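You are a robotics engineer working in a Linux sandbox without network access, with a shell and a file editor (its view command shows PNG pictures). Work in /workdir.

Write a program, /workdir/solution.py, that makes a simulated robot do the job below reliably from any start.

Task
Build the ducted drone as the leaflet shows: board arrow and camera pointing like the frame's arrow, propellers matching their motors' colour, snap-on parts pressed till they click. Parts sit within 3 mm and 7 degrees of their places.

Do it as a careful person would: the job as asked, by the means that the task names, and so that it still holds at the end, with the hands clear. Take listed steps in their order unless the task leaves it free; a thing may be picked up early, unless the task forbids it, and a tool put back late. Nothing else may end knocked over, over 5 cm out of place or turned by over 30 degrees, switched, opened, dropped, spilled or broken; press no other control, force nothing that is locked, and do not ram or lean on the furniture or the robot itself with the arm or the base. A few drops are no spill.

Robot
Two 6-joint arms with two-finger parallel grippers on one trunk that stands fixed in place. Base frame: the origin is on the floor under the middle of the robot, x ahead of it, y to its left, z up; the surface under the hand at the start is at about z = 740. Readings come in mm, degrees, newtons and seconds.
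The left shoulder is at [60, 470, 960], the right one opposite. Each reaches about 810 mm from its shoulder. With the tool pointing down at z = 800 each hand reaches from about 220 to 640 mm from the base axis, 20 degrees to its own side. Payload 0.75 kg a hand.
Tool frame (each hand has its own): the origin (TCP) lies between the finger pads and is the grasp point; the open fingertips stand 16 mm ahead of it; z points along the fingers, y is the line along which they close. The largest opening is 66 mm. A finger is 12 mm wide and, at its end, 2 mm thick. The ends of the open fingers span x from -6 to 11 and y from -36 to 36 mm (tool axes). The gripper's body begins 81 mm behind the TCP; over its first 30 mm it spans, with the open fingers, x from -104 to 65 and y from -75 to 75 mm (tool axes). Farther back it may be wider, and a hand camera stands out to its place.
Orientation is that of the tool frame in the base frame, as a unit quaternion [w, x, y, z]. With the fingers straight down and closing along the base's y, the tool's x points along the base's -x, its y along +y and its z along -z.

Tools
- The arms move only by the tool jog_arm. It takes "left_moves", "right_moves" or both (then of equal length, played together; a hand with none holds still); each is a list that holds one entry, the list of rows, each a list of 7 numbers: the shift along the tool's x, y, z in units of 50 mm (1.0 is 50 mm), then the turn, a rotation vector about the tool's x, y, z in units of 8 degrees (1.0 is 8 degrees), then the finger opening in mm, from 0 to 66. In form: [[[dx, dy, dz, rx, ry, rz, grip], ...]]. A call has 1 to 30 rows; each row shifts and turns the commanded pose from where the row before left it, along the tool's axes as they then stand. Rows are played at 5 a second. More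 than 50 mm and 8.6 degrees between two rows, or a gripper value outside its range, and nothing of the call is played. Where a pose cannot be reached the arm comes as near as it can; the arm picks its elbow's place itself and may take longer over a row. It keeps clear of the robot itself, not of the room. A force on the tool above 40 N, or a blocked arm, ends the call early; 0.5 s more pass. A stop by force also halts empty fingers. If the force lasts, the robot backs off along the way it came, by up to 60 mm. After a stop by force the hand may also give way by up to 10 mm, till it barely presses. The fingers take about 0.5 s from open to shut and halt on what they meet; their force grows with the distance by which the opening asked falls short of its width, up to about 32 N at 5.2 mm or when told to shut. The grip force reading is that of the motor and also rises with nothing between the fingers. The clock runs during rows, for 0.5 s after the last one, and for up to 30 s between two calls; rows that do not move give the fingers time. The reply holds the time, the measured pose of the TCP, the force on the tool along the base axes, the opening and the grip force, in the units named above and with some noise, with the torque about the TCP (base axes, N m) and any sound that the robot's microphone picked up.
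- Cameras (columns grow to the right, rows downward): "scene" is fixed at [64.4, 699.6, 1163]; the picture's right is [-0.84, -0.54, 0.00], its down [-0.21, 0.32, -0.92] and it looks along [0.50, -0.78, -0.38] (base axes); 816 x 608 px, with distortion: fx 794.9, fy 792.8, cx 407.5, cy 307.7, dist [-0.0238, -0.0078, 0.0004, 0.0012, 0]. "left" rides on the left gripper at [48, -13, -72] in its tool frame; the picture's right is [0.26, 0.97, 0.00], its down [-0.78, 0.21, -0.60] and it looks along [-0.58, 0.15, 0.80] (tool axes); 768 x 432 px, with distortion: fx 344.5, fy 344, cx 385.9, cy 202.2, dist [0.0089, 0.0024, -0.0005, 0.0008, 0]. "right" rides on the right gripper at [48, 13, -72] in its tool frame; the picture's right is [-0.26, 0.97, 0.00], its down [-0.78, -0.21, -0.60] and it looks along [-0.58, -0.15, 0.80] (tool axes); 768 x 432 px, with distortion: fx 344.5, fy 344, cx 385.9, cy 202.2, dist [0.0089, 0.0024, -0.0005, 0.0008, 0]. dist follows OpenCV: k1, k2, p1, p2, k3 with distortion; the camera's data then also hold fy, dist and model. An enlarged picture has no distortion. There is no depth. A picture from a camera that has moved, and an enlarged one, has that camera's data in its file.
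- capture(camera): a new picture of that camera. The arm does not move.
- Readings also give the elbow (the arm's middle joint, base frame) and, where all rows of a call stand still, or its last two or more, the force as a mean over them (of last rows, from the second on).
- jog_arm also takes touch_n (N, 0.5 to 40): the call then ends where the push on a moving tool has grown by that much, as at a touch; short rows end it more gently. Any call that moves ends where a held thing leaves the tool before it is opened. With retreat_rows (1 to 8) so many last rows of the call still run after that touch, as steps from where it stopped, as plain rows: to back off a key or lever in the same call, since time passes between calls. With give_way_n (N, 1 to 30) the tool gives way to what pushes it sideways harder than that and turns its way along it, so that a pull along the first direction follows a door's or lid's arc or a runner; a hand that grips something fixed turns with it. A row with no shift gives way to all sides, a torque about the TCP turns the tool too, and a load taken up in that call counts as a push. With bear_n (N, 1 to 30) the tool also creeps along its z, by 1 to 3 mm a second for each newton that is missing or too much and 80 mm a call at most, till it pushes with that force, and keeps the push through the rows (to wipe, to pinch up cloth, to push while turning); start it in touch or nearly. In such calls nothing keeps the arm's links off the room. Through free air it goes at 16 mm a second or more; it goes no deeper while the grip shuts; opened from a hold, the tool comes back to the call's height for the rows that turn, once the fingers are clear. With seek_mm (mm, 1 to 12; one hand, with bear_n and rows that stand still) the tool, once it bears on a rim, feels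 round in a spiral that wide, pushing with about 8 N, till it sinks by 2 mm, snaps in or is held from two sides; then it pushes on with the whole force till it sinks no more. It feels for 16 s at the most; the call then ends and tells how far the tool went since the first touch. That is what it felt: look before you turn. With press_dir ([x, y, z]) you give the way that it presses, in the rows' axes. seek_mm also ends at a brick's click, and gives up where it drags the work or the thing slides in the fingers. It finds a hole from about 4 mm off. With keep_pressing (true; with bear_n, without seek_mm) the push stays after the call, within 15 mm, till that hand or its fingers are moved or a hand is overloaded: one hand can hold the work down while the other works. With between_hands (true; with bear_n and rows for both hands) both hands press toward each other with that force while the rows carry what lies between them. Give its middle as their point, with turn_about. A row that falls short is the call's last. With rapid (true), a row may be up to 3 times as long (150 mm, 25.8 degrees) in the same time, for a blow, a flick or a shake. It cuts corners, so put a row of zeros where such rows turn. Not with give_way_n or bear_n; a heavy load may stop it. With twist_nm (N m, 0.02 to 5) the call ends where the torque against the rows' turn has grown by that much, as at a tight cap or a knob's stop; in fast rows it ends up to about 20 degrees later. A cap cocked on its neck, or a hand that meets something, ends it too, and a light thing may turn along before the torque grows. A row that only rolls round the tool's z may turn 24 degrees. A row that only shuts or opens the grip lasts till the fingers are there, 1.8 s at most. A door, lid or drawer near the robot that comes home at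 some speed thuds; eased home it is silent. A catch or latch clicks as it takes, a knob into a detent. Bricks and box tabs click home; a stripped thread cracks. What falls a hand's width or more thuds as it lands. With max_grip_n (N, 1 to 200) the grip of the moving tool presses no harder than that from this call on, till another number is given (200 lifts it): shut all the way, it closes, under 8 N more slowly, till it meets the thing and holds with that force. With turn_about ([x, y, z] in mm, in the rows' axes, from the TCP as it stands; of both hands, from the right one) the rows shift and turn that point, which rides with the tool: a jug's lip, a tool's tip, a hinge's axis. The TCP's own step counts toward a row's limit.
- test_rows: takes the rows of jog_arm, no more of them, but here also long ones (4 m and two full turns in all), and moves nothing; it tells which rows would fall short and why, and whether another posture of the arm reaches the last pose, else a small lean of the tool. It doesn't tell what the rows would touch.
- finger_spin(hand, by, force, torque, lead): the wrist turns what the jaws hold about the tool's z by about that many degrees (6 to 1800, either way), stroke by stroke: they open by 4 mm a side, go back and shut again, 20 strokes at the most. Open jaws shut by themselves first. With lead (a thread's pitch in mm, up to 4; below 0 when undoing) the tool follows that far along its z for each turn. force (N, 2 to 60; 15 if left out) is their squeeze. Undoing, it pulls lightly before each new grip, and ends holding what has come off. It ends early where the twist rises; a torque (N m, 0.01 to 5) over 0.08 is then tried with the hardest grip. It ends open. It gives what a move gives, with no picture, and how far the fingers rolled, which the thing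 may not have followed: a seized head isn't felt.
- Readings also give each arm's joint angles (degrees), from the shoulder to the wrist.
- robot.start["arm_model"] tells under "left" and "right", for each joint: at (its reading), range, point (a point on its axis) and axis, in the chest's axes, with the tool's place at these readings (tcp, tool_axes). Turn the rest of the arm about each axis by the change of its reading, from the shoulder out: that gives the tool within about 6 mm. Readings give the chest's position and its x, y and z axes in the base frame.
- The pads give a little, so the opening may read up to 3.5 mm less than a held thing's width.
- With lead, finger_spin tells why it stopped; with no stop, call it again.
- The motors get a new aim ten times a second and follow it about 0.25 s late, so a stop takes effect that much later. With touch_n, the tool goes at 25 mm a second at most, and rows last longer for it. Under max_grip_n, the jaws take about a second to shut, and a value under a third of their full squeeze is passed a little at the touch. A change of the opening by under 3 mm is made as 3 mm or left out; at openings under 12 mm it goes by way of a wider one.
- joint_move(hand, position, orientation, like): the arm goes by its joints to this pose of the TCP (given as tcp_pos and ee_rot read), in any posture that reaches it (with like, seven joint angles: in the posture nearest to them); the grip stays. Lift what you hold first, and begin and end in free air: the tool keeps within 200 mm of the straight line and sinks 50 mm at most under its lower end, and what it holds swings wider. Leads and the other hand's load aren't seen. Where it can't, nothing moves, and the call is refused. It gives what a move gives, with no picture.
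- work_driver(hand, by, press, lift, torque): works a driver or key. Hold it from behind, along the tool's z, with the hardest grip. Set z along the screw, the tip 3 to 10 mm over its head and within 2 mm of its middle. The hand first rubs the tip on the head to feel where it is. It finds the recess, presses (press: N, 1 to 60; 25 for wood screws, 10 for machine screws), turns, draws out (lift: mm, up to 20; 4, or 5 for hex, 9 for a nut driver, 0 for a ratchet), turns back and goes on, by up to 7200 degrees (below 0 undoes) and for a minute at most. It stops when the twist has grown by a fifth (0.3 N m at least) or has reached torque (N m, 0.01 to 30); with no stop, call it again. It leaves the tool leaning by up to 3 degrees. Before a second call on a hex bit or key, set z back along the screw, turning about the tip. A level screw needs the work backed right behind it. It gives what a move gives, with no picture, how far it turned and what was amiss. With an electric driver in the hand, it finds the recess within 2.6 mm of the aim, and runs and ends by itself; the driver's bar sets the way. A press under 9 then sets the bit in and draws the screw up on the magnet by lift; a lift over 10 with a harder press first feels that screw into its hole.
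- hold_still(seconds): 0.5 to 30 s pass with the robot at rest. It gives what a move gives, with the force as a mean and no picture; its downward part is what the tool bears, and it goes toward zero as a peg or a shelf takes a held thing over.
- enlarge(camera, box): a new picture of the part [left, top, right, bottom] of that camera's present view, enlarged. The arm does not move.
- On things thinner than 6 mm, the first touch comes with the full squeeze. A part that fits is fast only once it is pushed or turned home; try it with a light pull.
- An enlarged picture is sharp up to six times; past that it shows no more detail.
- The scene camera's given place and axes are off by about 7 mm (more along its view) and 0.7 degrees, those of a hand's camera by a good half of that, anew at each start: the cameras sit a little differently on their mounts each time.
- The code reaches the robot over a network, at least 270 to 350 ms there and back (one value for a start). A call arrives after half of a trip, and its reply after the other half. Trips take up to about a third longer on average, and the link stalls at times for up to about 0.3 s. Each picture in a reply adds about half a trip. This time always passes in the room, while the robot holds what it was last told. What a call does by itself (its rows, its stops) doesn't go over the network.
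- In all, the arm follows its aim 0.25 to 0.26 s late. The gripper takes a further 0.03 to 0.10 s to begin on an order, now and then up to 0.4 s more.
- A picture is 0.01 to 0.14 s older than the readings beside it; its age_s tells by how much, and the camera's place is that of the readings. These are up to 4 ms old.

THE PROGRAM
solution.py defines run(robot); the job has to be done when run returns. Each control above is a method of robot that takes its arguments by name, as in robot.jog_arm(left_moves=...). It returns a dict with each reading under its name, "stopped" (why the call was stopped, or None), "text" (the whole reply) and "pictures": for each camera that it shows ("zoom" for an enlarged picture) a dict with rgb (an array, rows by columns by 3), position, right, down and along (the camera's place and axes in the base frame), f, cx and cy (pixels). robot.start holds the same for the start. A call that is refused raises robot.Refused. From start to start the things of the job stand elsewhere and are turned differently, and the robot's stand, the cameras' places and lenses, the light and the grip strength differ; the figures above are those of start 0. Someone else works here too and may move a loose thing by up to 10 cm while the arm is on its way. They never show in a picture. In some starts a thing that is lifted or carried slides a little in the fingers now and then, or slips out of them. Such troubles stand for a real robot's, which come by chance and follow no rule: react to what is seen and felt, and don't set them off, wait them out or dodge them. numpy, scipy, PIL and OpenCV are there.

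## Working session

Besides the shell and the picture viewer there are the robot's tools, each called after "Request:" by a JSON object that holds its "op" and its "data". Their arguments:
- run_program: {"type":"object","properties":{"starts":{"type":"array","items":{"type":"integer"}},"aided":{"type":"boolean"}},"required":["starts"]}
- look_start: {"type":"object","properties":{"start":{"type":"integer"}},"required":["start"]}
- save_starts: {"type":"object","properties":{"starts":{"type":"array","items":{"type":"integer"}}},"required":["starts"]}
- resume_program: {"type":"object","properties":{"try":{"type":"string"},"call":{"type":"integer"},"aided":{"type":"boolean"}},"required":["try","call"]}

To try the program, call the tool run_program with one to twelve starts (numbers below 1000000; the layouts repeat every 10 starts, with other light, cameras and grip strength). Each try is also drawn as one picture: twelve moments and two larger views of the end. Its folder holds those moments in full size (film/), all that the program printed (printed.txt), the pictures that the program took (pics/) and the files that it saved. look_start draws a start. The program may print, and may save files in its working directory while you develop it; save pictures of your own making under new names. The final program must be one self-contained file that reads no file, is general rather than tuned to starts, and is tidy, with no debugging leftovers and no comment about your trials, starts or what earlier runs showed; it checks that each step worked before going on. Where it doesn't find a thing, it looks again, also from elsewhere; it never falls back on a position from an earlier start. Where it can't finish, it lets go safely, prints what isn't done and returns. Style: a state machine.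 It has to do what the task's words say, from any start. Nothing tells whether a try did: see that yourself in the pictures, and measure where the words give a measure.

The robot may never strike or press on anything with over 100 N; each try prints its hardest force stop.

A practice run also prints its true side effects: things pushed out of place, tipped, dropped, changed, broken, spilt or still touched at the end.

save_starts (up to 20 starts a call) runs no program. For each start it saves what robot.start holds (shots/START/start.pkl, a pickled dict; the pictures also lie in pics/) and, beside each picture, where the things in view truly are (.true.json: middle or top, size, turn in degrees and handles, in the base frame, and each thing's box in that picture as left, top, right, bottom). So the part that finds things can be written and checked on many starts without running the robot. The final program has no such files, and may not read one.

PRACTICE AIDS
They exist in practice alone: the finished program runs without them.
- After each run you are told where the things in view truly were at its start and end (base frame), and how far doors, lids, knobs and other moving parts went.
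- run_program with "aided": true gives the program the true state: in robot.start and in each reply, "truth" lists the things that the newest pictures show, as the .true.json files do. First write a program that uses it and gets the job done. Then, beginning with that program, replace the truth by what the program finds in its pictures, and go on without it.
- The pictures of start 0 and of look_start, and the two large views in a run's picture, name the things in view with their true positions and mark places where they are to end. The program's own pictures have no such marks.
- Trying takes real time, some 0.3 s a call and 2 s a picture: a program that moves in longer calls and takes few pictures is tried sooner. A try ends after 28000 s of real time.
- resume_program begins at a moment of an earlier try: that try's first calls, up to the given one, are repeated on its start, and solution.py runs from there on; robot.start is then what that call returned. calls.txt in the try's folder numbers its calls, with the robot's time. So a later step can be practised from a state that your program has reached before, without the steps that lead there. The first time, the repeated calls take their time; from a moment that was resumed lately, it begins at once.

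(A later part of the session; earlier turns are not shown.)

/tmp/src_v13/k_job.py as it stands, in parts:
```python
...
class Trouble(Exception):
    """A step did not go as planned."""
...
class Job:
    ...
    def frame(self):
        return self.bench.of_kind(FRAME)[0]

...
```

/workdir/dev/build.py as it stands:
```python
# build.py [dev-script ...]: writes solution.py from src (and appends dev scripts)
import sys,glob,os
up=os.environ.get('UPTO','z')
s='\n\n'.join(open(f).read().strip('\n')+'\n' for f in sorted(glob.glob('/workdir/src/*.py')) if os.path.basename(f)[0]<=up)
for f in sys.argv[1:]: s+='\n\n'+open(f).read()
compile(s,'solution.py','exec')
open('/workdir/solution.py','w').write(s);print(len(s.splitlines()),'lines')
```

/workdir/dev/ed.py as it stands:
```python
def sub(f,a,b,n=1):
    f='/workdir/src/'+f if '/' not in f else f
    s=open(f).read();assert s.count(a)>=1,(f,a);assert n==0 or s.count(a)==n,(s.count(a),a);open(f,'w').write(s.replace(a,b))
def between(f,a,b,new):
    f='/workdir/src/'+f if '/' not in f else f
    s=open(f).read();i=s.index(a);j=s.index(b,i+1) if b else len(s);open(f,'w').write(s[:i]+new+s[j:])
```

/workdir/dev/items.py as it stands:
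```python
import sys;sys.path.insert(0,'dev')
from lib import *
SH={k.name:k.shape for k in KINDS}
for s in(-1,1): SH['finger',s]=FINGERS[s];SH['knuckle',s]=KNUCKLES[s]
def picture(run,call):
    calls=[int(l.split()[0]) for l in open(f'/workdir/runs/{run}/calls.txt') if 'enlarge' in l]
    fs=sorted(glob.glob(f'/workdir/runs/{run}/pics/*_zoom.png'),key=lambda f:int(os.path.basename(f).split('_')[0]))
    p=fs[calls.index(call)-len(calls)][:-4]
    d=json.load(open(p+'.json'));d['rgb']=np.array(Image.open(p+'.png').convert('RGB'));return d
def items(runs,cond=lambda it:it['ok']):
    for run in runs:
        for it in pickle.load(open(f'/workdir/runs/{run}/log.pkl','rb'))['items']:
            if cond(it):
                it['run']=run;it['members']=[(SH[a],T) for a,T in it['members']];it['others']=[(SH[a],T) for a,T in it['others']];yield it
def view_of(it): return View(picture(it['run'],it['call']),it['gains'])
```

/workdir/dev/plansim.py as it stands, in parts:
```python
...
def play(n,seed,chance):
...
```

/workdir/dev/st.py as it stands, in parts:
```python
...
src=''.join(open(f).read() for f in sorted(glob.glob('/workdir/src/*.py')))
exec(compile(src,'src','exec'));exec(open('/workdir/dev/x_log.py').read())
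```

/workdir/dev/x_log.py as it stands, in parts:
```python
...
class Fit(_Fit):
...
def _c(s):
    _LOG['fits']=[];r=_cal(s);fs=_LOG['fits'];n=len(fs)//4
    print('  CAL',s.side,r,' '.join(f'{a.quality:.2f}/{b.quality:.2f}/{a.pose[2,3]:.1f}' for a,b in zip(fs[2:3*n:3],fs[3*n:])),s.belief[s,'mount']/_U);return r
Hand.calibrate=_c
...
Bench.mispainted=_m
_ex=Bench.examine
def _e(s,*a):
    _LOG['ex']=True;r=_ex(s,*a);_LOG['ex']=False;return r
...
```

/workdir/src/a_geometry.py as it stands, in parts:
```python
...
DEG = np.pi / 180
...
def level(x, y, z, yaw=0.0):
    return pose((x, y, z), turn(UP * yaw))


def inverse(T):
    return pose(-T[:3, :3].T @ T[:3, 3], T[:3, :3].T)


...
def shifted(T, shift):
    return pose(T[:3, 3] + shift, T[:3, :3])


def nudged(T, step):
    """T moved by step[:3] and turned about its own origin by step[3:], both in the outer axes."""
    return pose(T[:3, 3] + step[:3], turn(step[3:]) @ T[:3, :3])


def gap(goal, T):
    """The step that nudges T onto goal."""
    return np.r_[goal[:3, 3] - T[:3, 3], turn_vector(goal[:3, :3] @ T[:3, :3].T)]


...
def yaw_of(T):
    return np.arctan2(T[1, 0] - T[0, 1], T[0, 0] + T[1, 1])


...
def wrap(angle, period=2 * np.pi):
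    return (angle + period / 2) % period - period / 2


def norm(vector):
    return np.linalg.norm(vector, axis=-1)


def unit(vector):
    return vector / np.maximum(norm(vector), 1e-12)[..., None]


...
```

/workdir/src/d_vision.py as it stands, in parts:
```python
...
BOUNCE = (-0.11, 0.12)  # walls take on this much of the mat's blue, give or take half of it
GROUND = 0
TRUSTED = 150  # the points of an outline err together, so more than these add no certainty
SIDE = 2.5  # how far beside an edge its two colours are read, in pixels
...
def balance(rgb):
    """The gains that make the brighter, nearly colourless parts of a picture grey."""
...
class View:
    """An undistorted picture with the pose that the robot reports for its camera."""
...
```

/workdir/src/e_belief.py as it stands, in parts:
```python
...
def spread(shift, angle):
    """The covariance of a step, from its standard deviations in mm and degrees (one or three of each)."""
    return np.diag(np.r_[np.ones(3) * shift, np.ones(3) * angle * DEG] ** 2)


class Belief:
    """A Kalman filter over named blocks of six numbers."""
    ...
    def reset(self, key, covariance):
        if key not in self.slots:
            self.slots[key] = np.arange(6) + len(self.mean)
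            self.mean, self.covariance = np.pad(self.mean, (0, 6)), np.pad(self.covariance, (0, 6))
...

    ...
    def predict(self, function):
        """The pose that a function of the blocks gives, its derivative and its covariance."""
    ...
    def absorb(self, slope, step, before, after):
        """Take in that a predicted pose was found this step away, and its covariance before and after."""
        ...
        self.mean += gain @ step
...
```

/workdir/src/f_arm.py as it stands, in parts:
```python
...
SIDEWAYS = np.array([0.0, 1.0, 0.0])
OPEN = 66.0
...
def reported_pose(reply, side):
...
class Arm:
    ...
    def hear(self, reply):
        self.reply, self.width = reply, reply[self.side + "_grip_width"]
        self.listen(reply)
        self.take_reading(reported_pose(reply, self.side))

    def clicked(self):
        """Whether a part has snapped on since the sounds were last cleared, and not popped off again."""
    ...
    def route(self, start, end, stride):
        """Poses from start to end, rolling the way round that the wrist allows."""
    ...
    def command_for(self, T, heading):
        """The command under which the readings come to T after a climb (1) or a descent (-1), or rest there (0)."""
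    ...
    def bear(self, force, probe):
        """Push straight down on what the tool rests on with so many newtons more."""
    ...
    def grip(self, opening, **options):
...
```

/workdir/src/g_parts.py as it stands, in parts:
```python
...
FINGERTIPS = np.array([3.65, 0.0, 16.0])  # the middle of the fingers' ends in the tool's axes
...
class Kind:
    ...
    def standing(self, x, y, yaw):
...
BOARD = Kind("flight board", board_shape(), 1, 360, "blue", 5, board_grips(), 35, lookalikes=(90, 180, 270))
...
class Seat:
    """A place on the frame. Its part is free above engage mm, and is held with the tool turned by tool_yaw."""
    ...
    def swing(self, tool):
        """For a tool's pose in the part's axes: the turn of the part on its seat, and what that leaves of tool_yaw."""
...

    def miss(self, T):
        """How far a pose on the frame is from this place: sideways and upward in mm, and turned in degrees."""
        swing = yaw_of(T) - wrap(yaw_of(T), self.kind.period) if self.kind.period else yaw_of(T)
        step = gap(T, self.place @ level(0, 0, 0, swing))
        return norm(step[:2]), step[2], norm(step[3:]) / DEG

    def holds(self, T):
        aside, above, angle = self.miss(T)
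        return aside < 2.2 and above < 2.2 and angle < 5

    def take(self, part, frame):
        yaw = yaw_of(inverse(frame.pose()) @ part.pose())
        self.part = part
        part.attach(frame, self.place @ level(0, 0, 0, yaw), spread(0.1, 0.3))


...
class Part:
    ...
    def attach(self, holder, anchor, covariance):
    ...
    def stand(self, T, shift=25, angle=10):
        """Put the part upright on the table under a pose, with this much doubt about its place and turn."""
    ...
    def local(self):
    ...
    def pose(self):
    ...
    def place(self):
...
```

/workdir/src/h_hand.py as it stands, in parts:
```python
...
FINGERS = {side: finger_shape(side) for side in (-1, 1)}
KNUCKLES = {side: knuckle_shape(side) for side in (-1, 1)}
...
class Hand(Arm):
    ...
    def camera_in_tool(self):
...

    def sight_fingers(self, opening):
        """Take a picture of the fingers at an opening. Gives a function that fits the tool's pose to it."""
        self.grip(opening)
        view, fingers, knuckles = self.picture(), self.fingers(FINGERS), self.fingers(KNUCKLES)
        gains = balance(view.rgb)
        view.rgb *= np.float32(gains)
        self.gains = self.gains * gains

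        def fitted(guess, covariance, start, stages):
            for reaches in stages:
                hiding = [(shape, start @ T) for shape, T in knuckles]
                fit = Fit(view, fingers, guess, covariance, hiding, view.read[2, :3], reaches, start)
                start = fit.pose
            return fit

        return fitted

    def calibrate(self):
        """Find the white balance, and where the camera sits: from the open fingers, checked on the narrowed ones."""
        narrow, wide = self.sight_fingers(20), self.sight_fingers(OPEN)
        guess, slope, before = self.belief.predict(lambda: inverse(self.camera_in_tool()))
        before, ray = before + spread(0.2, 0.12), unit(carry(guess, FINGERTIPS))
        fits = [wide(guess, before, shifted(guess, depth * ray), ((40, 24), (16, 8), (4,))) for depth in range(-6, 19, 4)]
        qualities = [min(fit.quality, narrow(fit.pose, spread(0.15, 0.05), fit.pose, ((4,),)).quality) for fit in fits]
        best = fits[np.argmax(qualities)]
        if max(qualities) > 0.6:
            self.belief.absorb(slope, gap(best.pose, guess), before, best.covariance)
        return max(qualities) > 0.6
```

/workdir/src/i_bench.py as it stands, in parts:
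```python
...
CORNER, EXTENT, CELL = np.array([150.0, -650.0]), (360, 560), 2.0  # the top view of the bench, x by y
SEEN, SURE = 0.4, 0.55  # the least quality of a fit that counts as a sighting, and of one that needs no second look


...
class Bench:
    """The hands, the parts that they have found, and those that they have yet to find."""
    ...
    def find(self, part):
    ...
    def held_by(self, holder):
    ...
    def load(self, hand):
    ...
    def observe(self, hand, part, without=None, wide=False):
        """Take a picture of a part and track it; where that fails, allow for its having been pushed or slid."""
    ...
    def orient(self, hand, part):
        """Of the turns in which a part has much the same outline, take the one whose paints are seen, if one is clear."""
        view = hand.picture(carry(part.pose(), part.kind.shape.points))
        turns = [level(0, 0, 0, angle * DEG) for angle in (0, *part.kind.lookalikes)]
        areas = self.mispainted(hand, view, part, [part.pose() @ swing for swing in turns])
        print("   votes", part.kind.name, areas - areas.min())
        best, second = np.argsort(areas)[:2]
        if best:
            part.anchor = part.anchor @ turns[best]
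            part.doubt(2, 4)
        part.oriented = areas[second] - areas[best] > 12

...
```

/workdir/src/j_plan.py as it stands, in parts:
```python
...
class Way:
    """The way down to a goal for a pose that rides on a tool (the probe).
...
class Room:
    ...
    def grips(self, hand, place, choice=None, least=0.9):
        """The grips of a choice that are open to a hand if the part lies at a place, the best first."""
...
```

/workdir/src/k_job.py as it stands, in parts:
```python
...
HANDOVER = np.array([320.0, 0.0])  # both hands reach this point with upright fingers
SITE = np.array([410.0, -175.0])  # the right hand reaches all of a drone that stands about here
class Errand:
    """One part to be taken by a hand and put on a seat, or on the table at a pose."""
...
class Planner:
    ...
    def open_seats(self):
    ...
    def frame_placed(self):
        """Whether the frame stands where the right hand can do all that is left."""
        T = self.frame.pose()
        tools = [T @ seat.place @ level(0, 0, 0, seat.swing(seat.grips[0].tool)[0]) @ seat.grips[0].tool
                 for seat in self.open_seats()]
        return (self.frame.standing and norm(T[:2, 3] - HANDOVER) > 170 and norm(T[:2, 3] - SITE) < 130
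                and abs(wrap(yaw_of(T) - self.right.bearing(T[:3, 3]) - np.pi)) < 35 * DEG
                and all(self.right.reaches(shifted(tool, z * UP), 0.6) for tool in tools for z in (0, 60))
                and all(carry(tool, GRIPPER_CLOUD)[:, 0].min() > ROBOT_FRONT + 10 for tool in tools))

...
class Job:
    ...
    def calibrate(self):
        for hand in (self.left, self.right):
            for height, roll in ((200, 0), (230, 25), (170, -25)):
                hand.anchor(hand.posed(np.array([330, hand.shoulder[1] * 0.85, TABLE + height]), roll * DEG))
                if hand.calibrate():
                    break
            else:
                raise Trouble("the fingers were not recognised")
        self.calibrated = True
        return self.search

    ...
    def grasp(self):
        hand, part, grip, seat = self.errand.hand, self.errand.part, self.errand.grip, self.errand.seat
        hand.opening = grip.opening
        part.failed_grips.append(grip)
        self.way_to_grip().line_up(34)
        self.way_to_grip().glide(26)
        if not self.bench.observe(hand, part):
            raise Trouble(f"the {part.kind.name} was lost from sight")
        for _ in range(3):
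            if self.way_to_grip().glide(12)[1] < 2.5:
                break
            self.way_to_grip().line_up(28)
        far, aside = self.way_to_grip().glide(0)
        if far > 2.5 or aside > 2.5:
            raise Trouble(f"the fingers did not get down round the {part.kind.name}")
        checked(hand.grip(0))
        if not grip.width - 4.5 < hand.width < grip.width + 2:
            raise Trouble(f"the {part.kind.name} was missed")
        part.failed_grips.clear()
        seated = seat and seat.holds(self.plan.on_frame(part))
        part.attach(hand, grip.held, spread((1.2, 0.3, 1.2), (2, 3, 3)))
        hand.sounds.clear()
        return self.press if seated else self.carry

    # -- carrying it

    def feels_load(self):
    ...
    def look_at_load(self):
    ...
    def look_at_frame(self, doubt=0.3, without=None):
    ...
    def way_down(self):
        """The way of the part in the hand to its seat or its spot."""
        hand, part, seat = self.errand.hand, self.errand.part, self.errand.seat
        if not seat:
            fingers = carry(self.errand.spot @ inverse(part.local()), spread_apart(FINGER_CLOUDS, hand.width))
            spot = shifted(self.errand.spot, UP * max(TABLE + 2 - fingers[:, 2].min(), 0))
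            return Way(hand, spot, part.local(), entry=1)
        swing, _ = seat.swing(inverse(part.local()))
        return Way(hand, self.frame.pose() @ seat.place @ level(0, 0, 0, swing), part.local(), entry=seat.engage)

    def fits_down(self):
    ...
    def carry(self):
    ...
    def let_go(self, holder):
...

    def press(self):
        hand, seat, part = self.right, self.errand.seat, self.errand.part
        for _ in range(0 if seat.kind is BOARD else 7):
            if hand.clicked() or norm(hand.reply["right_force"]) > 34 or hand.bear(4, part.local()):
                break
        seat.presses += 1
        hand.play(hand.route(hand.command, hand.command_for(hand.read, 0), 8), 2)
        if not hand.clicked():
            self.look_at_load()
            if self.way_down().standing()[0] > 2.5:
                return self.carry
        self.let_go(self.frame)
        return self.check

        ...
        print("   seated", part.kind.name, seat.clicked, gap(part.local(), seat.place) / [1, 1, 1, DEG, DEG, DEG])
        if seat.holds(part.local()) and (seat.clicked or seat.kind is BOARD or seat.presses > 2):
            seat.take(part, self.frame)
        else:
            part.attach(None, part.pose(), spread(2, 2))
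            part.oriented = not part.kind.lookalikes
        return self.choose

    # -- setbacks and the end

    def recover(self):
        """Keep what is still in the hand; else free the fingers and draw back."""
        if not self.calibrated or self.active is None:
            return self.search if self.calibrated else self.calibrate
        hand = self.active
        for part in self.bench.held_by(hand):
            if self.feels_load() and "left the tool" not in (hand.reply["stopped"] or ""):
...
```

```bash
cd /workdir; cat > dev/calset.py <<'E'
exec(open('/workdir/dev/items.py').read())
def calset():
    seen=set()
    for d in sorted(glob.glob('/workdir/runs/0*/log.pkl'),reverse=True):
        run=d.split('/')[-2];st=run.split('start')[1];new=int(run[:3])>=22
        if st in seen: continue
        try:
            mv={m[0]:m for m in pickle.load(open(d,'rb'))['moves']};out=[]
            for side,c in ((('left',5),('right',10)) if new else (('left',3),('right',6))):
                if mv[c-(4 if new else 2)][2]['hand']!=side: continue
                p=picture(run,c) if run!='022_start22' else dict(json.load(open(f'/workdir/runs/{run}/pics/006_zoom.json')),rgb=np.array(Image.open(f'/workdir/runs/{run}/pics/006_zoom.png').convert('RGB')))
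                o=mv[c-1][3];v=View(p);v.rgb*=np.float32(balance(v.rgb))
                out.append((run,side,v,inverse(reported_pose(o,side))@v.read,o[side+'_grip_width']))
            seen.add(st);yield from out
        except Exception as e: print('err',run,repr(e)[:60])
def fingers(shapes,w): return [(shapes[s],pose(s*w/2*SIDEWAYS)) for s in (-1,1)]
E
cat > /tmp/t3.py <<'E'
exec(open('/workdir/dev/calset.py').read())
import time
rng=np.random.default_rng(0)
def fit(v,w,guess,before,found,clamp):
    c=copy.copy(v);c.rgb=np.maximum(v.rgb,clamp*np.percentile(v.rgb,75))
    for vv,reaches in ((c,(40,24)),(c,(16,8)),(v,(4,))):
        kn=[(s,found@T) for s,T in fingers(KNUCKLES,w)]
        f=Fit(vv,fingers(FINGERS,w),guess,before,kn,v.read[2,:3],reaches,found);found=f.pose
    return f
tot=np.zeros(3)
for run,side,v,mount,w in calset():
    B=Belief();B.reset('m',spread(4,.4));guess,slope,before=B.predict(lambda:inverse(nudged(mount,B['m'])));before=before+spread(.2,.12);out=[]
    ray=unit(carry(guess,FINGERTIPS))
    best=max((fit(v,w,guess,before,shifted(guess,d*ray),.5) for d in(-8,0,8,16)),key=lambda f:f.quality)
    starts=[shifted(best.pose,rng.normal(0,5,3)) for _ in range(12)]
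    r=[sum(norm(fit(v,w,guess,before,s,cl).pose[:3,3]-best.pose[:3,3])<.7 for s in starts) for cl in (0,.4,.55)];tot+=r
    print(run,side,f'{best.quality:.2f}',gap(inverse(best.pose),mount)[:3].round(1),*r,end=' | ' if side=='left' else '\n')
print(tot)
E
python3 /tmp/t3.py
```

```text
022_start29 left 0.82 [ 1.3 -2.5 -7.5] 7 12 12 | 022_start29 right 0.86 [ 1.  -0.1  1.8] 8 12 12
022_start25 left 0.83 [ 1.   2.7 -0.8] 10 12 12 | 022_start25 right 0.86 [ 0.6 -1.2 -2.3] 8 12 12
022_start24 left 0.86 [ 1.  -3.9 -4.2] 10 11 11 | 022_start24 right 0.88 [ 1.  -4.6 -3.1] 8 11 11
022_start23 left 0.80 [8.4 2.2 1.8] 8 10 10 | 022_start23 right 0.87 [ 3.7 -4.8 -0.9] 11 12 12
022_start22 left 0.84 [  4.1  -1.8 -13.3] 2 11 11 | 022_start21 left 0.80 [-2.1  3.1  0.8] 11 12 12 | 022_start21 right 0.87 [ 0.1 -0.4 -1.6] 11 12 12
020_start26 left 0.84 [ 3.6 -2.1 -5.8] 8 12 12 | 020_start26 right 0.86 [-0.8 -2.3  1.5] 11 11 11
020_start20 left 0.79 [2.4 2.8 5.9] 10 11 11 | 020_start20 right 0.83 [-1.3  4.6 -1.8] 10 12 12
020_start11 left 0.80 [-5.3  3.6  6.8] 12 12 12 | 020_start11 right 0.85 [-0.4 -1.5  2.8] 11 12 12
020_start10 left 0.81 [ 1.7 -1.8 -3.2] 8 11 11 | 020_start10 right 0.87 [-2.5  2.1  1.6] 12 12 12
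019_start7 left 0.85 [ 1.7  1.2 -1.9] 10 12 12 | 019_start7 right 0.88 [1.5 4.2 0.8] 11 12 12
019_start5 left 0.83 [ 3.7  0.3 -7.7] 10 12 12 | 019_start5 right 0.90 [ 1.3  4.2 -6.4] 12 12 12
019_start3 left 0.84 [ 6.2  0.3 -7.4] 11 12 12 | 019_start3 right 0.87 [ 2.3  1.8 -0.2] 12 12 12
019_start2 left 0.83 [ 4.5 -2.4 -3. ] 10 11 11 | 019_start2 right 0.86 [-4.   2.5  1.8] 10 11 11
018_start16 left 0.85 [-2.3  2.3 -7.9] 10 11 11 | 018_start16 right 0.91 [ 6.4  2.4 -1.7] 11 12 12
018_start15 left 0.84 [ 1.1 -1.4  3.3] 8 11 11 | 018_start15 right 0.88 [ 1.2  1.2 -7.1] 10 11 11
018_start14 left 0.82 [ 3.4  2.  -0.8] 12 12 12 | 018_start14 right 0.88 [-3.1 -0.9 -1.1] 12 12 12
017_start17 left 0.82 [ 2.6  5.5 -2.3] 10 12 12 | 017_start17 right 0.85 [-2.1 -2.2  2.2] 11 11 11
017_start13 left 0.83 [-1.2 -1.5  4.9] 8 10 10 | 017_start13 right 0.87 [-3.5  0.9  1.2] 10 12 11
017_start12 left 0.83 [-5.6  0.7  5.8] 10 9 9 | 017_start12 right 0.87 [-4.2 -3.9 -2.5] 10 11 11
016_start4 left 0.84 [-2.2  2.4 -0.2] 10 12 12 | 016_start4 right 0.88 [ 4.   2.2 -9.8] 9 11 11
016_start1 left 0.85 [-4.2 -5.5  1.6] 12 12 12 | 016_start1 right 0.87 [-5.4 -1.8  6. ] 7 12 12
016_start0 left 0.85 [-3.4 -0.8  2.9] 12 12 12 | 016_start0 right 0.90 [ 3.4 -1.2 -0.5] 8 11 11
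[442. 518. 517.]
```

```bash
cd /workdir; cat > /tmp/e.py <<'E'
exec(open('/workdir/dev/ed.py').read())
between('h_hand.py','    def sight_fingers(self, opening):',None,'''    def sight_fingers(self, opening):
        """Take a picture of the fingers at an opening. Gives a function that fits the tool's pose to it."""
        self.grip(opening)
        view, fingers, knuckles = self.picture(), self.fingers(FINGERS), self.fingers(KNUCKLES)
        gains = balance(view.rgb)
        view.rgb *= np.float32(gains)
        self.gains = self.gains * gains
        silhouette = copy.copy(view)
        silhouette.rgb = np.maximum(view.rgb, np.float32(0.5 * np.percentile(view.rgb, 75)))

        def fitted(guess, covariance, start, coarse=()):
            for picture, reaches in [(silhouette, reaches) for reaches in coarse] + [(view, (4,))]:
                hiding = [(shape, start @ T) for shape, T in knuckles]
                fit = Fit(picture, fingers, guess, covariance, hiding, view.read[2, :3], reaches, start)
                start = fit.pose
            return fit

        return fitted

    def calibrate(self):
        """Find the white balance, and where the camera sits: from the open fingers, checked on the narrowed ones."""
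        narrow, wide = self.sight_fingers(20), self.sight_fingers(OPEN)
        guess, slope, before = self.belief.predict(lambda: inverse(self.camera_in_tool()))
        before = before + spread(0.2, 0.12)
        fits = [wide(guess, before, shifted(guess, shift), ((40, 24), (16, 8)))
                for shift in itertools.product((-6, 0, 6), (-6, 0, 6), (-8, 0, 8))]
        qualities = [min(fit.quality, narrow(fit.pose, spread(0.15, 0.05), fit.pose).quality) for fit in fits]
        best = fits[np.argmax(qualities)]
        if max(qualities) > SURE:
            self.belief.absorb(slope, gap(best.pose, guess), before, best.covariance)
        return max(qualities) > SURE
''')
s='SEEN, SURE = 0.4, 0.55  # the least quality of a fit that counts as a sighting, and of one that needs no second look\n'
sub('i_bench.py',s,'')
sub('d_vision.py','GROUND = 0\n','GROUND = 0\n'+s)
sub('/workdir/dev/x_log.py',"""' '.join(f'{a.quality:.2f}/{b.quality:.2f}/{a.pose[2,3]:.1f}' for a,b in zip(fs[2:3*n:3],fs[3*n:]))""","""sorted({f'{b.quality:.1f}/{a.quality:.1f}/{a.pose[2,3]:.0f}' for a,b in zip(fs[2:3*n:3],fs[3*n:])})[::-1][:4]""")
F='k_job.py'
sub(F,'''((200, 0), (230, 25), (170, -25)):''','''((200, 0), (230, 25), (170, -25), (170, 60), (200, -60)):''')
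sub(F,'''                raise Trouble("the fingers were not recognised")
''','''                print(f"The {hand.side} camera does not show the fingers.")
                return None
''')
between('g_parts.py','    def holds(self, T):','    def take(self','''    def holds(self, T):
        """Whether a pose on the frame counts as this place. After a click, the picture need not agree as closely."""
        return max(self.miss(T) / np.array([2.2, 2.2, 5])) < (2 if self.clicked else 1)

''')
sub(F,'''        hand.opening = grip.opening
        part.failed_grips.append(grip)
''','''        hand.opening = grip.opening
        hand.sounds.clear()
        part.failed_grips.append(grip)
''')
sub(F,'''        part.attach(hand, grip.held, spread((1.2, 0.3, 1.2), (2, 3, 3)))
        hand.sounds.clear()
        return self.press if seated else self.carry
''','''        part.attach(hand, grip.held, spread((1.2, 0.3, 1.2), (2, 3, 3)))
        if seat and not seated:
            seat.clicked = False
        return self.press if seated else self.carry
''')
between(F,'''    def press(self):''','''    # -- setbacks and the end''','''    def fast(self):
        """Whether the errand's part has clicked home."""
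        hand, seat = self.errand.hand, self.errand.seat
        if seat and hand.sounds:
            seat.clicked = hand.clicked()
        return bool(seat and seat.clicked)

    def press(self):
        hand, seat, part = self.right, self.errand.seat, self.errand.part
        for _ in range(0 if seat.kind is BOARD else 7):
            if hand.clicked() or norm(hand.reply["right_force"]) > 34 or hand.bear(4, part.local()):
                break
        seat.presses += 1
        hand.play(hand.route(hand.command, hand.command_for(hand.read, 0), 8), 2)
        if not self.fast():
            self.look_at_load()
            if self.way_down().standing()[0] > 2.5:
                return self.carry
        self.let_go(self.frame)
        return self.check

    def check(self):
        seat, part = self.errand.seat, self.errand.part
        if self.fast():
            part.attach(self.frame, seat.pose_for(part.local()), spread(0.7, 1.2))
        self.look_at_frame(2, without=part)
        if not self.bench.observe(self.right, part):
            return self.miss(part)
        if seat.holds(part.local()) and (seat.clicked or seat.kind is BOARD or seat.presses > 2):
            seat.take(part, self.frame)
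        else:
            part.attach(None, part.pose(), spread(2, 2))
            part.oriented = not part.kind.lookalikes
        return self.choose

''')
between('g_parts.py','    def miss(self, T):','    def holds(self','''    def pose_for(self, T):
        """This place, in the one of its like turns that is nearest to a pose on the frame."""
        period = self.kind.period
        return self.place @ level(0, 0, 0, yaw_of(T) - wrap(yaw_of(T), period) if period else yaw_of(T))

    def miss(self, T):
        """How far a pose on the frame is from this place: sideways and upward in mm, and turned in degrees."""
        step = gap(T, self.pose_for(T))
        return norm(step[:2]), step[2], norm(step[3:]) / DEG

''')
sub('i_bench.py','''        print("   votes", part.kind.name, areas - areas.min())
''','')
sub('/workdir/dev/x_log.py','''_ex=Bench.examine
''','''_or=Bench.orient
def _o(s,hand,part):
    _or(s,hand,part);print('   votes',part.kind.name,_LOG['areas'],part.oriented)
Bench.orient=_o
_take=Seat.take
def _tk(s,part,frame):
    if s.part is None: print('   seated',part.kind.name,s.clicked,np.array(s.miss(inverse(frame.pose())@part.pose())))
    _take(s,part,frame)
Seat.take=_tk
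_ex=Bench.examine
''')
E
python3 /tmp/e.py; sed -n '/def take/,/^def leaflet/p' src/g_parts.py; sed -n '/def recover/,/def inspect/p' src/k_job.py
```

```text
    def take(self, part, frame):
        yaw = yaw_of(inverse(frame.pose()) @ part.pose())
        self.part = part
        part.attach(frame, self.place @ level(0, 0, 0, yaw), spread(0.1, 0.3))


def leaflet():
    def recover(self):
        """Keep what is still in the hand; else free the fingers and draw back."""
        if not self.calibrated or self.active is None:
            return self.search if self.calibrated else self.calibrate
        hand = self.active
        for part in self.bench.held_by(hand):
            if self.feels_load() and "left the tool" not in (hand.reply["stopped"] or ""):
                seen = self.bench.observe(hand, part)
                if seen or hand.width > 4:
                    checked(hand.climb(np.clip(TABLE + 150 - hand.pose()[2, 3], 1, 25) * UP))
                    return self.search if self.bench.lost else self.carry if seen else self.put_away
            self.bench.lose(part, fallen=True)
        if hand.opening < hand.width + 5:
            hand.grip(hand.width + 10)
        checked(hand.climb(-APPROACH * hand.pose()[:3, 2]))
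        return self.search

    def inspect(self):
```

```bash
cd /workdir; cat > /tmp/e.py <<'E'
exec(open('/workdir/dev/ed.py').read())
F='k_job.py'
sub(F,'''        for part in self.bench.held_by(hand):
            if self.feels_load() and''','''        for part in self.bench.held_by(hand):
            if self.fast() and self.way_down().standing()[0] < 8:
                self.let_go(self.frame)
                return self.check
            if self.errand.seat and (self.fast() or self.frame in self.bench.lost) and self.frame_hangs():
                return self.carry
            if self.feels_load() and''')
sub(F,'''    def inspect(self):''','''    def frame_hangs(self):
        """Whether the frame has come up with the part in the hand. If so, the errand is now to put the frame back."""
        hand, part, seat, last = self.errand.hand, self.errand.part, self.errand.seat, self.frame.pose()
        self.frame.attach(hand, part.local() @ inverse(seat.pose_held(part.local())), spread(1.5, 3))
        if not self.bench.observe(hand, self.frame):
            self.frame.stand(last, 3, 2)
            return False
        if self.frame in self.bench.lost:
            self.bench.find(self.frame)
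        seat.take(part, self.frame)
        seat.clicked = self.frame.oriented = True
        self.errand = Errand(hand, self.frame, self.errand.grip, spot=self.plan.site)
        return True

    def inspect(self):''')
sub(F,'''        swing, _ = seat.swing(inverse(part.local()))
        return Way(hand, self.frame.pose() @ seat.place @ level(0, 0, 0, swing), part.local(), entry=seat.engage)
''','''        return Way(hand, self.frame.pose() @ seat.pose_held(part.local()), part.local(), entry=seat.engage)
''')
sub(F,'''        tools = [T @ seat.place @ level(0, 0, 0, seat.swing(seat.grips[0].tool)[0]) @ seat.grips[0].tool
                 for seat in self.open_seats()]
        return (self.frame.standing and norm(T[:2, 3] - HANDOVER) > 170 and norm(T[:2, 3] - SITE) < 130
''','''        tools = [T @ seat.pose_held(seat.grips[0].held) @ seat.grips[0].tool for seat in self.open_seats()]
        return (self.frame.standing and self.frame.oriented
                and norm(T[:2, 3] - HANDOVER) > 170 and norm(T[:2, 3] - SITE) < 130
''')
sub('g_parts.py','''    def pose_for(self, T):''','''    def pose_held(self, held):
        """This place, in the one of its like turns that suits the hand for a part that sits so in it."""
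        return self.place @ level(0, 0, 0, self.swing(inverse(held))[0])

    def pose_for(self, T):''')
E
python3 /tmp/e.py; ls runs/022_start23/state_12[0-9][0-9].pkl; echo "RESUME=('/workdir/runs/022_start23/state_1222.pkl','recover')" > dev/x_res.py; python3 dev/build.py dev/x_res.py dev/x_log.py; sed -n '1220,1224p' runs/022_start23/calls.txt
```

```text
runs/022_start23/state_1205.pkl
runs/022_start23/state_1220.pkl
runs/022_start23/state_1222.pkl
2420 lines
1220 1766.2 s enlarge
1221 1767.0 s enlarge
1222 1767.9 s enlarge
1223 1770.1 s enlarge
1224 1770.6 s enlarge
```

Request:
{"op": "resume_program", "data": {"try": "022_start23", "call": 1222}}

```text
start 23: the program crashed; ended at 1768 s after 0 calls; force stops 0; side effects: duct pack is still touched; picture: runs/023_start23/film.png
truly, at the start (base frame, mm): ducted drone frame middle [566.0, -56.0, 756.0], turned -108.0 degrees; flight board middle [449.0, -356.0, 746.0], turned -84.0 degrees; propeller duct middle [393.0, 67.0, 753.0], turned -92.0 degrees; propeller duct middle [394.0, -173.0, 753.0], turned -57.0 degrees; propeller duct middle [592.0, -249.0, 753.0], turned -116.0 degrees; propeller duct middle [630.0, 99.0, 753.0], turned -86.0 degrees; push-on propeller middle [452.0, 166.0, 748.0], turned -107.0 degrees; push-on propeller middle [579.0, 246.0, 748.0], turned -106.0 degrees; push-on propeller middle [644.0, 218.0, 748.0], turned -102.0 degrees; push-on propeller middle [530.0, 141.0, 748.0], turned -76.0 degrees; camera canopy middle [614.0, -356.0, 754.0], turned -102.0 degrees; clip-in battery middle [527.0, -423.0, 749.0], turned -10.0 degrees; video antenna middle [712.0, 208.0, 762.0], turned -76.0 degrees; thumb nut middle [450.0, 337.0, 746.0], turned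 -90.0 degrees; thumb nut middle [508.0, 337.0, 746.0], turned -90.0 degrees; spacer middle [450.0, 387.0, 752.0], turned -90.0 degrees
truly, at the end (base frame, mm): ducted drone frame middle [425.0, -159.0, 788.0], turned -50.0 degrees; propeller duct middle [503.0, -168.0, 793.0], turned -140.0 degrees; propeller duct middle [421.0, -238.0, 790.0], turned -50.0 degrees; propeller duct middle [346.0, -149.0, 790.0], turned -139.0 degrees; propeller duct middle [428.0, -79.0, 793.0], turned -140.0 degrees; push-on propeller middle [346.0, -149.0, 803.0], turned 130.0 degrees; push-on propeller middle [421.0, -238.0, 803.0], turned 131.0 degrees; push-on propeller middle [503.0, -168.0, 805.0], turned 129.0 degrees; push-on propeller middle [428.0, -80.0, 805.0], turned 131.0 degrees; camera canopy middle [424.0, -159.0, 793.0], turned -50.0 degrees; clip-in battery middle [424.0, -159.0, 812.0], turned -50.0 degrees; video antenna middle [712.0, 208.0, 762.0], turned -76.0 degrees; spacer middle [450.0, 387.0, 752.0], turned -90.0 degrees; thumb nut middle [450.0, 337.0, 746.0], turned -90.0 degrees; spacer middle [508.0, 387.0, 752.0], turned -90.0 degrees; top plate middle [480.0, 475.0, 748.0], turned -95.0 degrees
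Traceback (most recent call last):
  File "solution.py", line 2410, in run
    _RNG=np.random.default_rng(int(abs(robot.start['right_tcp_pos'][0]*10+robot.start['pictures']['scene']['position'][0]*100)))
                                                                          ~~~~~~~~~~~~~~~~~~~~~~~^^^^^^^^^
KeyError: 'scene'
```

```bash
cd /workdir; sed -i "s/robot.start\['pictures'\]\['scene'\]\['position'\]\[0\]/[*robot.start['pictures'].values(),dict(position=[0])][0]['position'][0]/; s/robot.start\['right_tcp_pos'\]\[0\]\*10/robot.start.get('right_tcp_pos',[0])[0]*10/" dev/x_log.py; python3 dev/build.py dev/x_res.py dev/x_log.py
```

```text
2420 lines
```

Request:
{"op": "resume_program", "data": {"try": "022_start23", "call": 1222}}

```text
start 23: the program ran to its end; ended at 1989 s after 151 calls; force stops 0; side effects: none; picture: runs/024_start23/film.png
truly, at the start (base frame, mm): ducted drone frame middle [566.0, -56.0, 756.0], turned -108.0 degrees; flight board middle [449.0, -356.0, 746.0], turned -84.0 degrees; propeller duct middle [393.0, 67.0, 753.0], turned -92.0 degrees; propeller duct middle [394.0, -173.0, 753.0], turned -57.0 degrees; propeller duct middle [592.0, -249.0, 753.0], turned -116.0 degrees; propeller duct middle [630.0, 99.0, 753.0], turned -86.0 degrees; push-on propeller middle [452.0, 166.0, 748.0], turned -107.0 degrees; push-on propeller middle [579.0, 246.0, 748.0], turned -106.0 degrees; push-on propeller middle [644.0, 218.0, 748.0], turned -102.0 degrees; push-on propeller middle [530.0, 141.0, 748.0], turned -76.0 degrees; camera canopy middle [614.0, -356.0, 754.0], turned -102.0 degrees; clip-in battery middle [527.0, -423.0, 749.0], turned -10.0 degrees; video antenna middle [712.0, 208.0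, 762.0], turned -76.0 degrees; thumb nut middle [450.0, 337.0, 746.0], turned -90.0 degrees; thumb nut middle [508.0, 337.0, 746.0], turned -90.0 degrees; spacer middle [450.0, 387.0, 752.0], turned -90.0 degrees
truly, at the end (base frame, mm): ducted drone frame middle [425.0, -166.0, 756.0], turned -50.0 degrees; propeller duct middle [504.0, -176.0, 760.0], turned -141.0 degrees; propeller duct middle [421.0, -245.0, 760.0], turned -50.0 degrees; propeller duct middle [347.0, -156.0, 760.0], turned -140.0 degrees; propeller duct middle [430.0, -87.0, 760.0], turned -140.0 degrees; push-on propeller middle [347.0, -156.0, 772.0], turned 129.0 degrees; push-on propeller middle [421.0, -245.0, 772.0], turned 130.0 degrees; push-on propeller middle [504.0, -176.0, 772.0], turned 129.0 degrees; push-on propeller middle [430.0, -87.0, 772.0], turned 130.0 degrees; camera canopy middle [425.0, -166.0, 762.0], turned -50.0 degrees; clip-in battery middle [425.0, -166.0, 780.0], turned -50.0 degrees; video antenna middle [463.0, -134.0, 770.0], turned -171.0 degrees; spacer middle [450.0, 387.0, 752.0], turned -90.0 degrees; thumb nut middle [450.0, 337.0, 746.0], turned -90.0 degrees; spacer middle [508.0, 387.0, 752.0], turned -90.0 degrees; top plate middle [480.0, 475.0, 748.0], turned -95.0 degrees
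The drone is built.
```

```bash
cd /workdir; n=$(grep -n "lost from sight" runs/022_start29/log.txt | head -1 | cut -d: -f1); sed -n "$((n-8)),$((n+8))p" runs/022_start29/log.txt | cut -c1-230; n=$(grep -n "left the tool" runs/022_start21/log.txt | head -1 | cut -d: -f1); sed -n "$((n-4)),$((n+16))p" runs/022_start21/log.txt | cut -c1-200
```

```text
   votes flight board [ 0.   39.64 42.42 54.83]
CHOOSE c154 t=219.8 cpu=27 
APPROACH c154 t=219.8 cpu=27 right flight board at [ 361.67 -382.21] roll -27 lean 0 cost 0.0 q [ 17.  21. 128.   0.  30. -27.] -> seat
  [50 c157 r flight board table ok 0.74/0.75/0.74] n=754 span=17.01256887427289 step [ 0.33 -0.41 -0.62] [-0.01  0.04 10.08] sd [0.05 0.05 0.21] m=2
GRASP c157 t=226.4 cpu=27 
   glide to 26.0 c158: 34.5(0.4,0.5) 32.7(0.2,-0.3) 30.3(-0.1,-0.2) 28.6(0.1,-0.3) 26.2(0.2,0.1) ang [ 0.13 -0.1  -0.18]
  [51 c163 r flight board table FAIL 0.02] n=1094 span=0.0 step [-0.01 -0.03  0.07] [ 0.01 -0.   -0.01] sd [0.12 0.08 0.33] m=0
  [52 c164 r flight board table FAIL 0.04/0.03/0.05] n=688 span=16.839544286341983 step [16.76 10.72  0.1 ] [-0.   -0.    3.49] sd [0.3  0.17 0.52] m=6
Setback: the flight board was lost from sight
RECOVER c164 t=234.6 cpu=28 
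SURVEY c166 t=239.7 cpu=28 
CHOOSE c166 t=239.7 cpu=28 
APPROACH c166 t=239.7 cpu=28 right flight board at [ 361.91 -382.66] roll -27 lean 0 cost 0.0 q [ 16.  21. 128.   0.  30. -27.] -> seat
  [53 c169 r flight board table FAIL 0.05/0.03/0.05] n=466 span=32.844955394483435 step [37.45  6.51 -0.05] [0.   0.   0.85] sd [0.37 0.18 0.74] m=4
SURVEY c169 t=244.5 cpu=28 
  [54 c171 r duct table ok 0.65/0.64/0.55] n=1086 span=31.134130623433748 step [-3.58  0.58  0.56] [ 0.   -0.12  1.85] sd [0.42 0.19 0.29] m=0
  [55 c172 r battery table ok 0.84/0.84/0.84] n=387 span=45 step [ 4.13  0.84 -2.56] [-0.12  0.15 -0.12] sd [0.64 0.14 0.44] m=2
  [100 c587 r duct table ok 0.66] n=1352 span=0.0 step [-0.12  0.18 -0.24] [-0.04  0.06 -0.  ] sd [0.04 0.05 0.09] m=1
   glide to 12.0 c587: 23.0(1.7,1.4) 22.6(1.6,1.2) 22.8(1.2,0.5) 22.8(0.3,0.2) 21.8(-0.3,-0.6) ang [ 0.2  -0.07  0.4 ]
   glide to 0.0 c591: 21.8(-0.3,-0.6) 20.6(-0.3,-0.5) 20.4(-1.2,-0.7) 19.1(-1.2,-1.1) 15.6(0.7,-0.9) 15.4(-0.0,-0.9) 15.1(-0.4,-0.9) 13.9(-0.2,-1.0) 12.2(-0.5,-0.6) 9.4(0.4,-0.4) 8.9(0.4,-0.3) 6.4(-0.
CARRY c606 t=874.7 cpu=39 
  !c608 stopped in row 4 (right hand): the held thing left the tool; the commanded pose is now the measured one ['stopped in row 4 (right hand): the held thing left the tool; the commanded pose is now
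Setback: the arm was stopped: stopped in row 4 (right hand): the held thing left the tool; the commanded pose is now the measured one
RECOVER c608 t=879.0 cpu=39 
SURVEY c610 t=883.5 cpu=39 
  [101 c613 r green propeller table ok 0.76/0.75/0.77] n=148 span=28.265097880965165 step [-3.4  -1.7   0.74] [ 0.01 -0.03  9.57] sd [1.1  1.39 0.82] m=2
  HUNT [102 c615 suspect duct 0.55/0 0.53/0 0.53/0 0.53/0 0.53/0] at [341. -20. 752.] lean 0 cpu 19
CONFIRM c615 t=886.9 cpu=59 
  [103 c617 r duct table ok 0.54] n=1581 span=0.0 step [-0.08  0.09 -0.38] [-0.14 -0.16  0.03] sd [0.08 0.11 0.23] m=1
  HUNT [104 c617 confirm duct 0.50/1 0.30/4] at [340. -20. 753.] lean 1 cpu 1
  areas ['0.00/1', '0.38/4']
  HUNT -> at [340. -20. 753.] lean 0
SURVEY c617 t=911.7 cpu=60 
CHOOSE c617 t=911.7 cpu=60 
APPROACH c617 t=911.7 cpu=60 right duct at [340.   -20.02] roll -17 lean 0 cost 0.0 q [ 58.  51.  68.  -0.  61. -17.] -> seat
  [105 c620 r duct table ok 0.61/0.45/0.44] n=1279 span=16.984375817835176 step [ 0.43 -0.45 -0.13] [ 0.01  0.07 -0.05] sd [0.05 0.06 0.12] m=0
GRASP c620 t=919.2 cpu=60 
   glide to 26.0 c621: 31.0(1.4,-0.6) 30.8(1.1,-0.2) 29.3(1.3,0.1) 28.4(0.0,0.5) 27.2(-0.4,0.3) 25.7(-0.8,0.4) ang [0.17 0.08 0.1 ]
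```

```bash
cd /workdir; cat src/a_geometry.py; sed -n 1,81p src/b_shape.py; python3 dev/build.py; awk 'length>120{print FILENAME": "FNR": "length}' src/*.py; python3 - <<'E'
import ast,re,collections
s=open('/workdir/solution.py').read();t=ast.parse(s)
defs=set()
for n in ast.walk(t):
    if isinstance(n,(ast.FunctionDef,ast.ClassDef)): defs.add(n.name)
    if isinstance(n,ast.Name) and isinstance(n.ctx,ast.Store): defs.add(n.id)
    if isinstance(n,ast.Attribute) and isinstance(n.ctx,ast.Store): defs.add(n.attr)
    if isinstance(n,ast.alias): defs.add(n.asname or n.name)
loads={n.id for n in ast.walk(t) if isinstance(n,ast.Name) and isinstance(n.ctx,ast.Load)}|{n.attr for n in ast.walk(t) if isinstance(n,ast.Attribute) and isinstance(n.ctx,ast.Load)}
print('unused',sorted(defs-loads))
for f in ast.walk(t):
    if isinstance(f,ast.FunctionDef):
        st={n.id for n in ast.walk(f) if isinstance(n,ast.Name) and isinstance(n.ctx,ast.Store)}|{a.arg for a in f.args.args}
        ld={n.id for n in ast.walk(f) if isinstance(n,ast.Name) and isinstance(n.ctx,ast.Load)}
        if st-ld-{'_','self'}: print(f.name,st-ld-{'_','self'})
import builtins
print('undefined',sorted({n.id for n in ast.walk(t) if isinstance(n,ast.Name) and isinstance(n.ctx,ast.Load)}-defs-set(dir(builtins))-{a.arg for f in ast.walk(t) if isinstance(f,(ast.FunctionDef,ast.Lambda)) for a in f.args.args+[x for x in (f.args.kwarg,f.args.vararg) if x]}))
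E
```

```text
import copy
import heapq
import itertools
import re

import cv2
import numpy as np
from scipy.spatial import cKDTree
from scipy.spatial.transform import Rotation

# ---------------------------------------------------------------- geometry
# Poses are 4x4 matrices, lengths are mm, and angles are radians unless a name says otherwise.

TABLE = 740.0
UP = np.array([0.0, 0.0, 1.0])
DEG = np.pi / 180


def turn(vector):
    return cv2.Rodrigues(np.asarray(vector, float))[0]


def turn_vector(matrix):
    return Rotation.from_matrix(matrix).as_rotvec()


def pose(position=(0, 0, 0), rotation=None):
    T = np.eye(4)
    T[:3, 3] = position
    if rotation is not None:
        T[:3, :3] = rotation
    return T


def level(x, y, z, yaw=0.0):
    return pose((x, y, z), turn(UP * yaw))


def inverse(T):
    return pose(-T[:3, :3].T @ T[:3, 3], T[:3, :3].T)


def carry(T, points):
    return np.asarray(points, float) @ T[:3, :3].T + T[:3, 3]


def shifted(T, shift):
    return pose(T[:3, 3] + shift, T[:3, :3])


def nudged(T, step):
    """T moved by step[:3] and turned about its own origin by step[3:], both in the outer axes."""
    return pose(T[:3, 3] + step[:3], turn(step[3:]) @ T[:3, :3])


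def gap(goal, T):
    """The step that nudges T onto goal."""
    return np.r_[goal[:3, 3] - T[:3, 3], turn_vector(goal[:3, :3] @ T[:3, :3].T)]


def blend(A, B, share):
    return nudged(A, gap(B, A) * share)


def yaw_of(T):
    return np.arctan2(T[1, 0] - T[0, 1], T[0, 0] + T[1, 1])


def lean_of(T):
    return np.arccos(np.clip(T[2, 2], -1, 1))


def tool_lean(T):
    return np.pi - lean_of(T)


def wrap(angle, period=2 * np.pi):
    return (angle + period / 2) % period - period / 2


def norm(vector):
    return np.linalg.norm(vector, axis=-1)


def unit(vector):
    return vector / np.maximum(norm(vector), 1e-12)[..., None]


def skew(v):
    return np.array([[0, -v[2], v[1]], [v[2], 0, -v[0]], [-v[1], v[0], 0]])


def aligning(a, b):
    """The smallest rotation that takes the unit vector a to b."""
    axis = np.cross(a, b)
    return turn(unit(axis) * np.arctan2(norm(axis), a @ b))


# ---------------------------------------------------------------- shapes

PAINTS = ["ground", "black", "white", "orange", "green", "yellow", "red", "blue", "gold", "steel", "label", "gloss"]


class Shape:
    """A painted polygon model, kept as triangles (what hides what) and edges (what is fitted)."""

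    def __init__(self):
        self.points, self.faces = [], []

    def loft(self, rings, paint, caps=(True, True)):
        """Skin over anticlockwise rings that follow each other upward."""
        first, n = len(self.points), len(rings[0])
        self.points.extend(np.concatenate(rings))
        index = first + np.arange(len(rings) * n).reshape(-1, n)
        for low, high in zip(index, index[1:]):
            for i in range(n):
                self.faces.append(([low[i - 1], low[i], high[i], high[i - 1]], paint))
        if caps[0]:
            self.faces.append((list(index[0, ::-1]), paint))
        if caps[1]:
            self.faces.append((list(index[-1]), paint))

    def lathe(self, profile, paint, at=(0, 0), sides=20, caps=(True, True)):
        a = np.arange(sides) * 2 * np.pi / sides
        grow = 1 + (np.pi / sides) ** 2 / 3
        self.loft([np.c_[at[0] + grow * r * np.cos(a), at[1] + grow * r * np.sin(a), np.full(sides, z)]
                   for r, z in profile], paint, caps)

    def slab(self, sections, paint, T=np.eye(4)):
        """Skin over rectangles given as (x0, x1, y0, y1, z)."""
        self.loft([carry(T, [(x0, y0, z), (x1, y0, z), (x1, y1, z), (x0, y1, z)])
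                   for x0, x1, y0, y1, z in sections], paint)

    def box(self, x, y, z, paint, T=np.eye(4), bevel=0.0):
        sections = [(*x, *y, z[0]), (*x, *y, z[1] - bevel)]
        if bevel:
            sections.append((x[0] + bevel, x[1] - bevel, y[0] + bevel, y[1] - bevel, z[1]))
        self.slab(sections, paint, T)

    def patch(self, corners, paint, T=np.eye(4)):
        self.loft([carry(T, corners)], paint, (False, True))

    def arrow(self, tail, neck, tip, shaft, head, z):
        self.patch([(tail, -shaft, z), (neck, -shaft, z), (neck, shaft, z), (tail, shaft, z)], "white")
        self.patch([(neck, -head, z), (tip, 0, z), (neck, head, z)], "white")

    def done(self):
        self.points = np.array(self.points)
        triangles, normals, paints, sides = [], [], [], {}
        for face, paint in self.faces:
            corners = self.points[face]
            normal = unit(np.cross(corners, np.roll(corners, -1, 0)).sum(0))
            for i in range(1, len(face) - 1):
                triangles.append((face[0], face[i], face[i + 1]))
                normals.append(normal)
                paints.append(PAINTS.index(paint))
            for a, b in zip(face, face[1:] + face[:1]):
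                sides.setdefault((min(a, b), max(a, b)), []).append(normal)
        self.triangles, self.normals, self.paints = np.array(triangles), np.array(normals), np.array(paints)
        self.edges = np.array(list(sides))
        self.edge_normals = np.array([(n[0], n[-1]) for n in sides.values()])
        border = np.array([len(n) == 1 for n in sides.values()])
        self.sharp = border | ((self.edge_normals[:, 0] * self.edge_normals[:, 1]).sum(1) < np.cos(40 * DEG))
        return self

    def outside(self, points):
        """How far points are from a convex shape, or below zero how deep in it."""
        offsets = (self.normals * self.points[self.triangles[:, 0]]).sum(1)
        return (points @ self.normals.T - offsets).max(1)

    def cloud(self, spacing):
        """Points all over the surface and along the sharp edges."""
        random = np.random.default_rng(0)
        a, b, c = self.points[self.triangles].transpose(1, 0, 2)
        area = norm(np.cross(b - a, c - a)) / 2
        which = random.choice(len(area), int(area.sum() / spacing ** 2), p=area / area.sum())
        u, v, w = random.dirichlet((1, 1, 1), len(which)).T[..., None]
        lines = [np.linspace(p, q, int(norm(q - p) / spacing) + 2)[:-1] for p, q in self.points[self.edges[self.sharp]]]
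        return np.concatenate([u * a[which] + v * b[which] + w * c[which], *lines])
2254 lines
src/d_vision.py: 175: 127
src/d_vision.py: 178: 124
src/g_parts.py: 144: 128
src/g_parts.py: 162: 122
src/i_bench.py: 163: 124
src/i_bench.py: 189: 122
src/i_bench.py: 272: 125
src/i_bench.py: 280: 129
src/i_bench.py: 293: 123
src/i_bench.py: 302: 123
src/j_plan.py: 109: 122
src/j_plan.py: 120: 123
src/j_plan.py: 129: 126
src/j_plan.py: 137: 121
src/k_job.py: 165: 122
src/k_job.py: 200: 121
unused ['_', '__getitem__', 'blend', 'skew']
undefined ['trouble']
```

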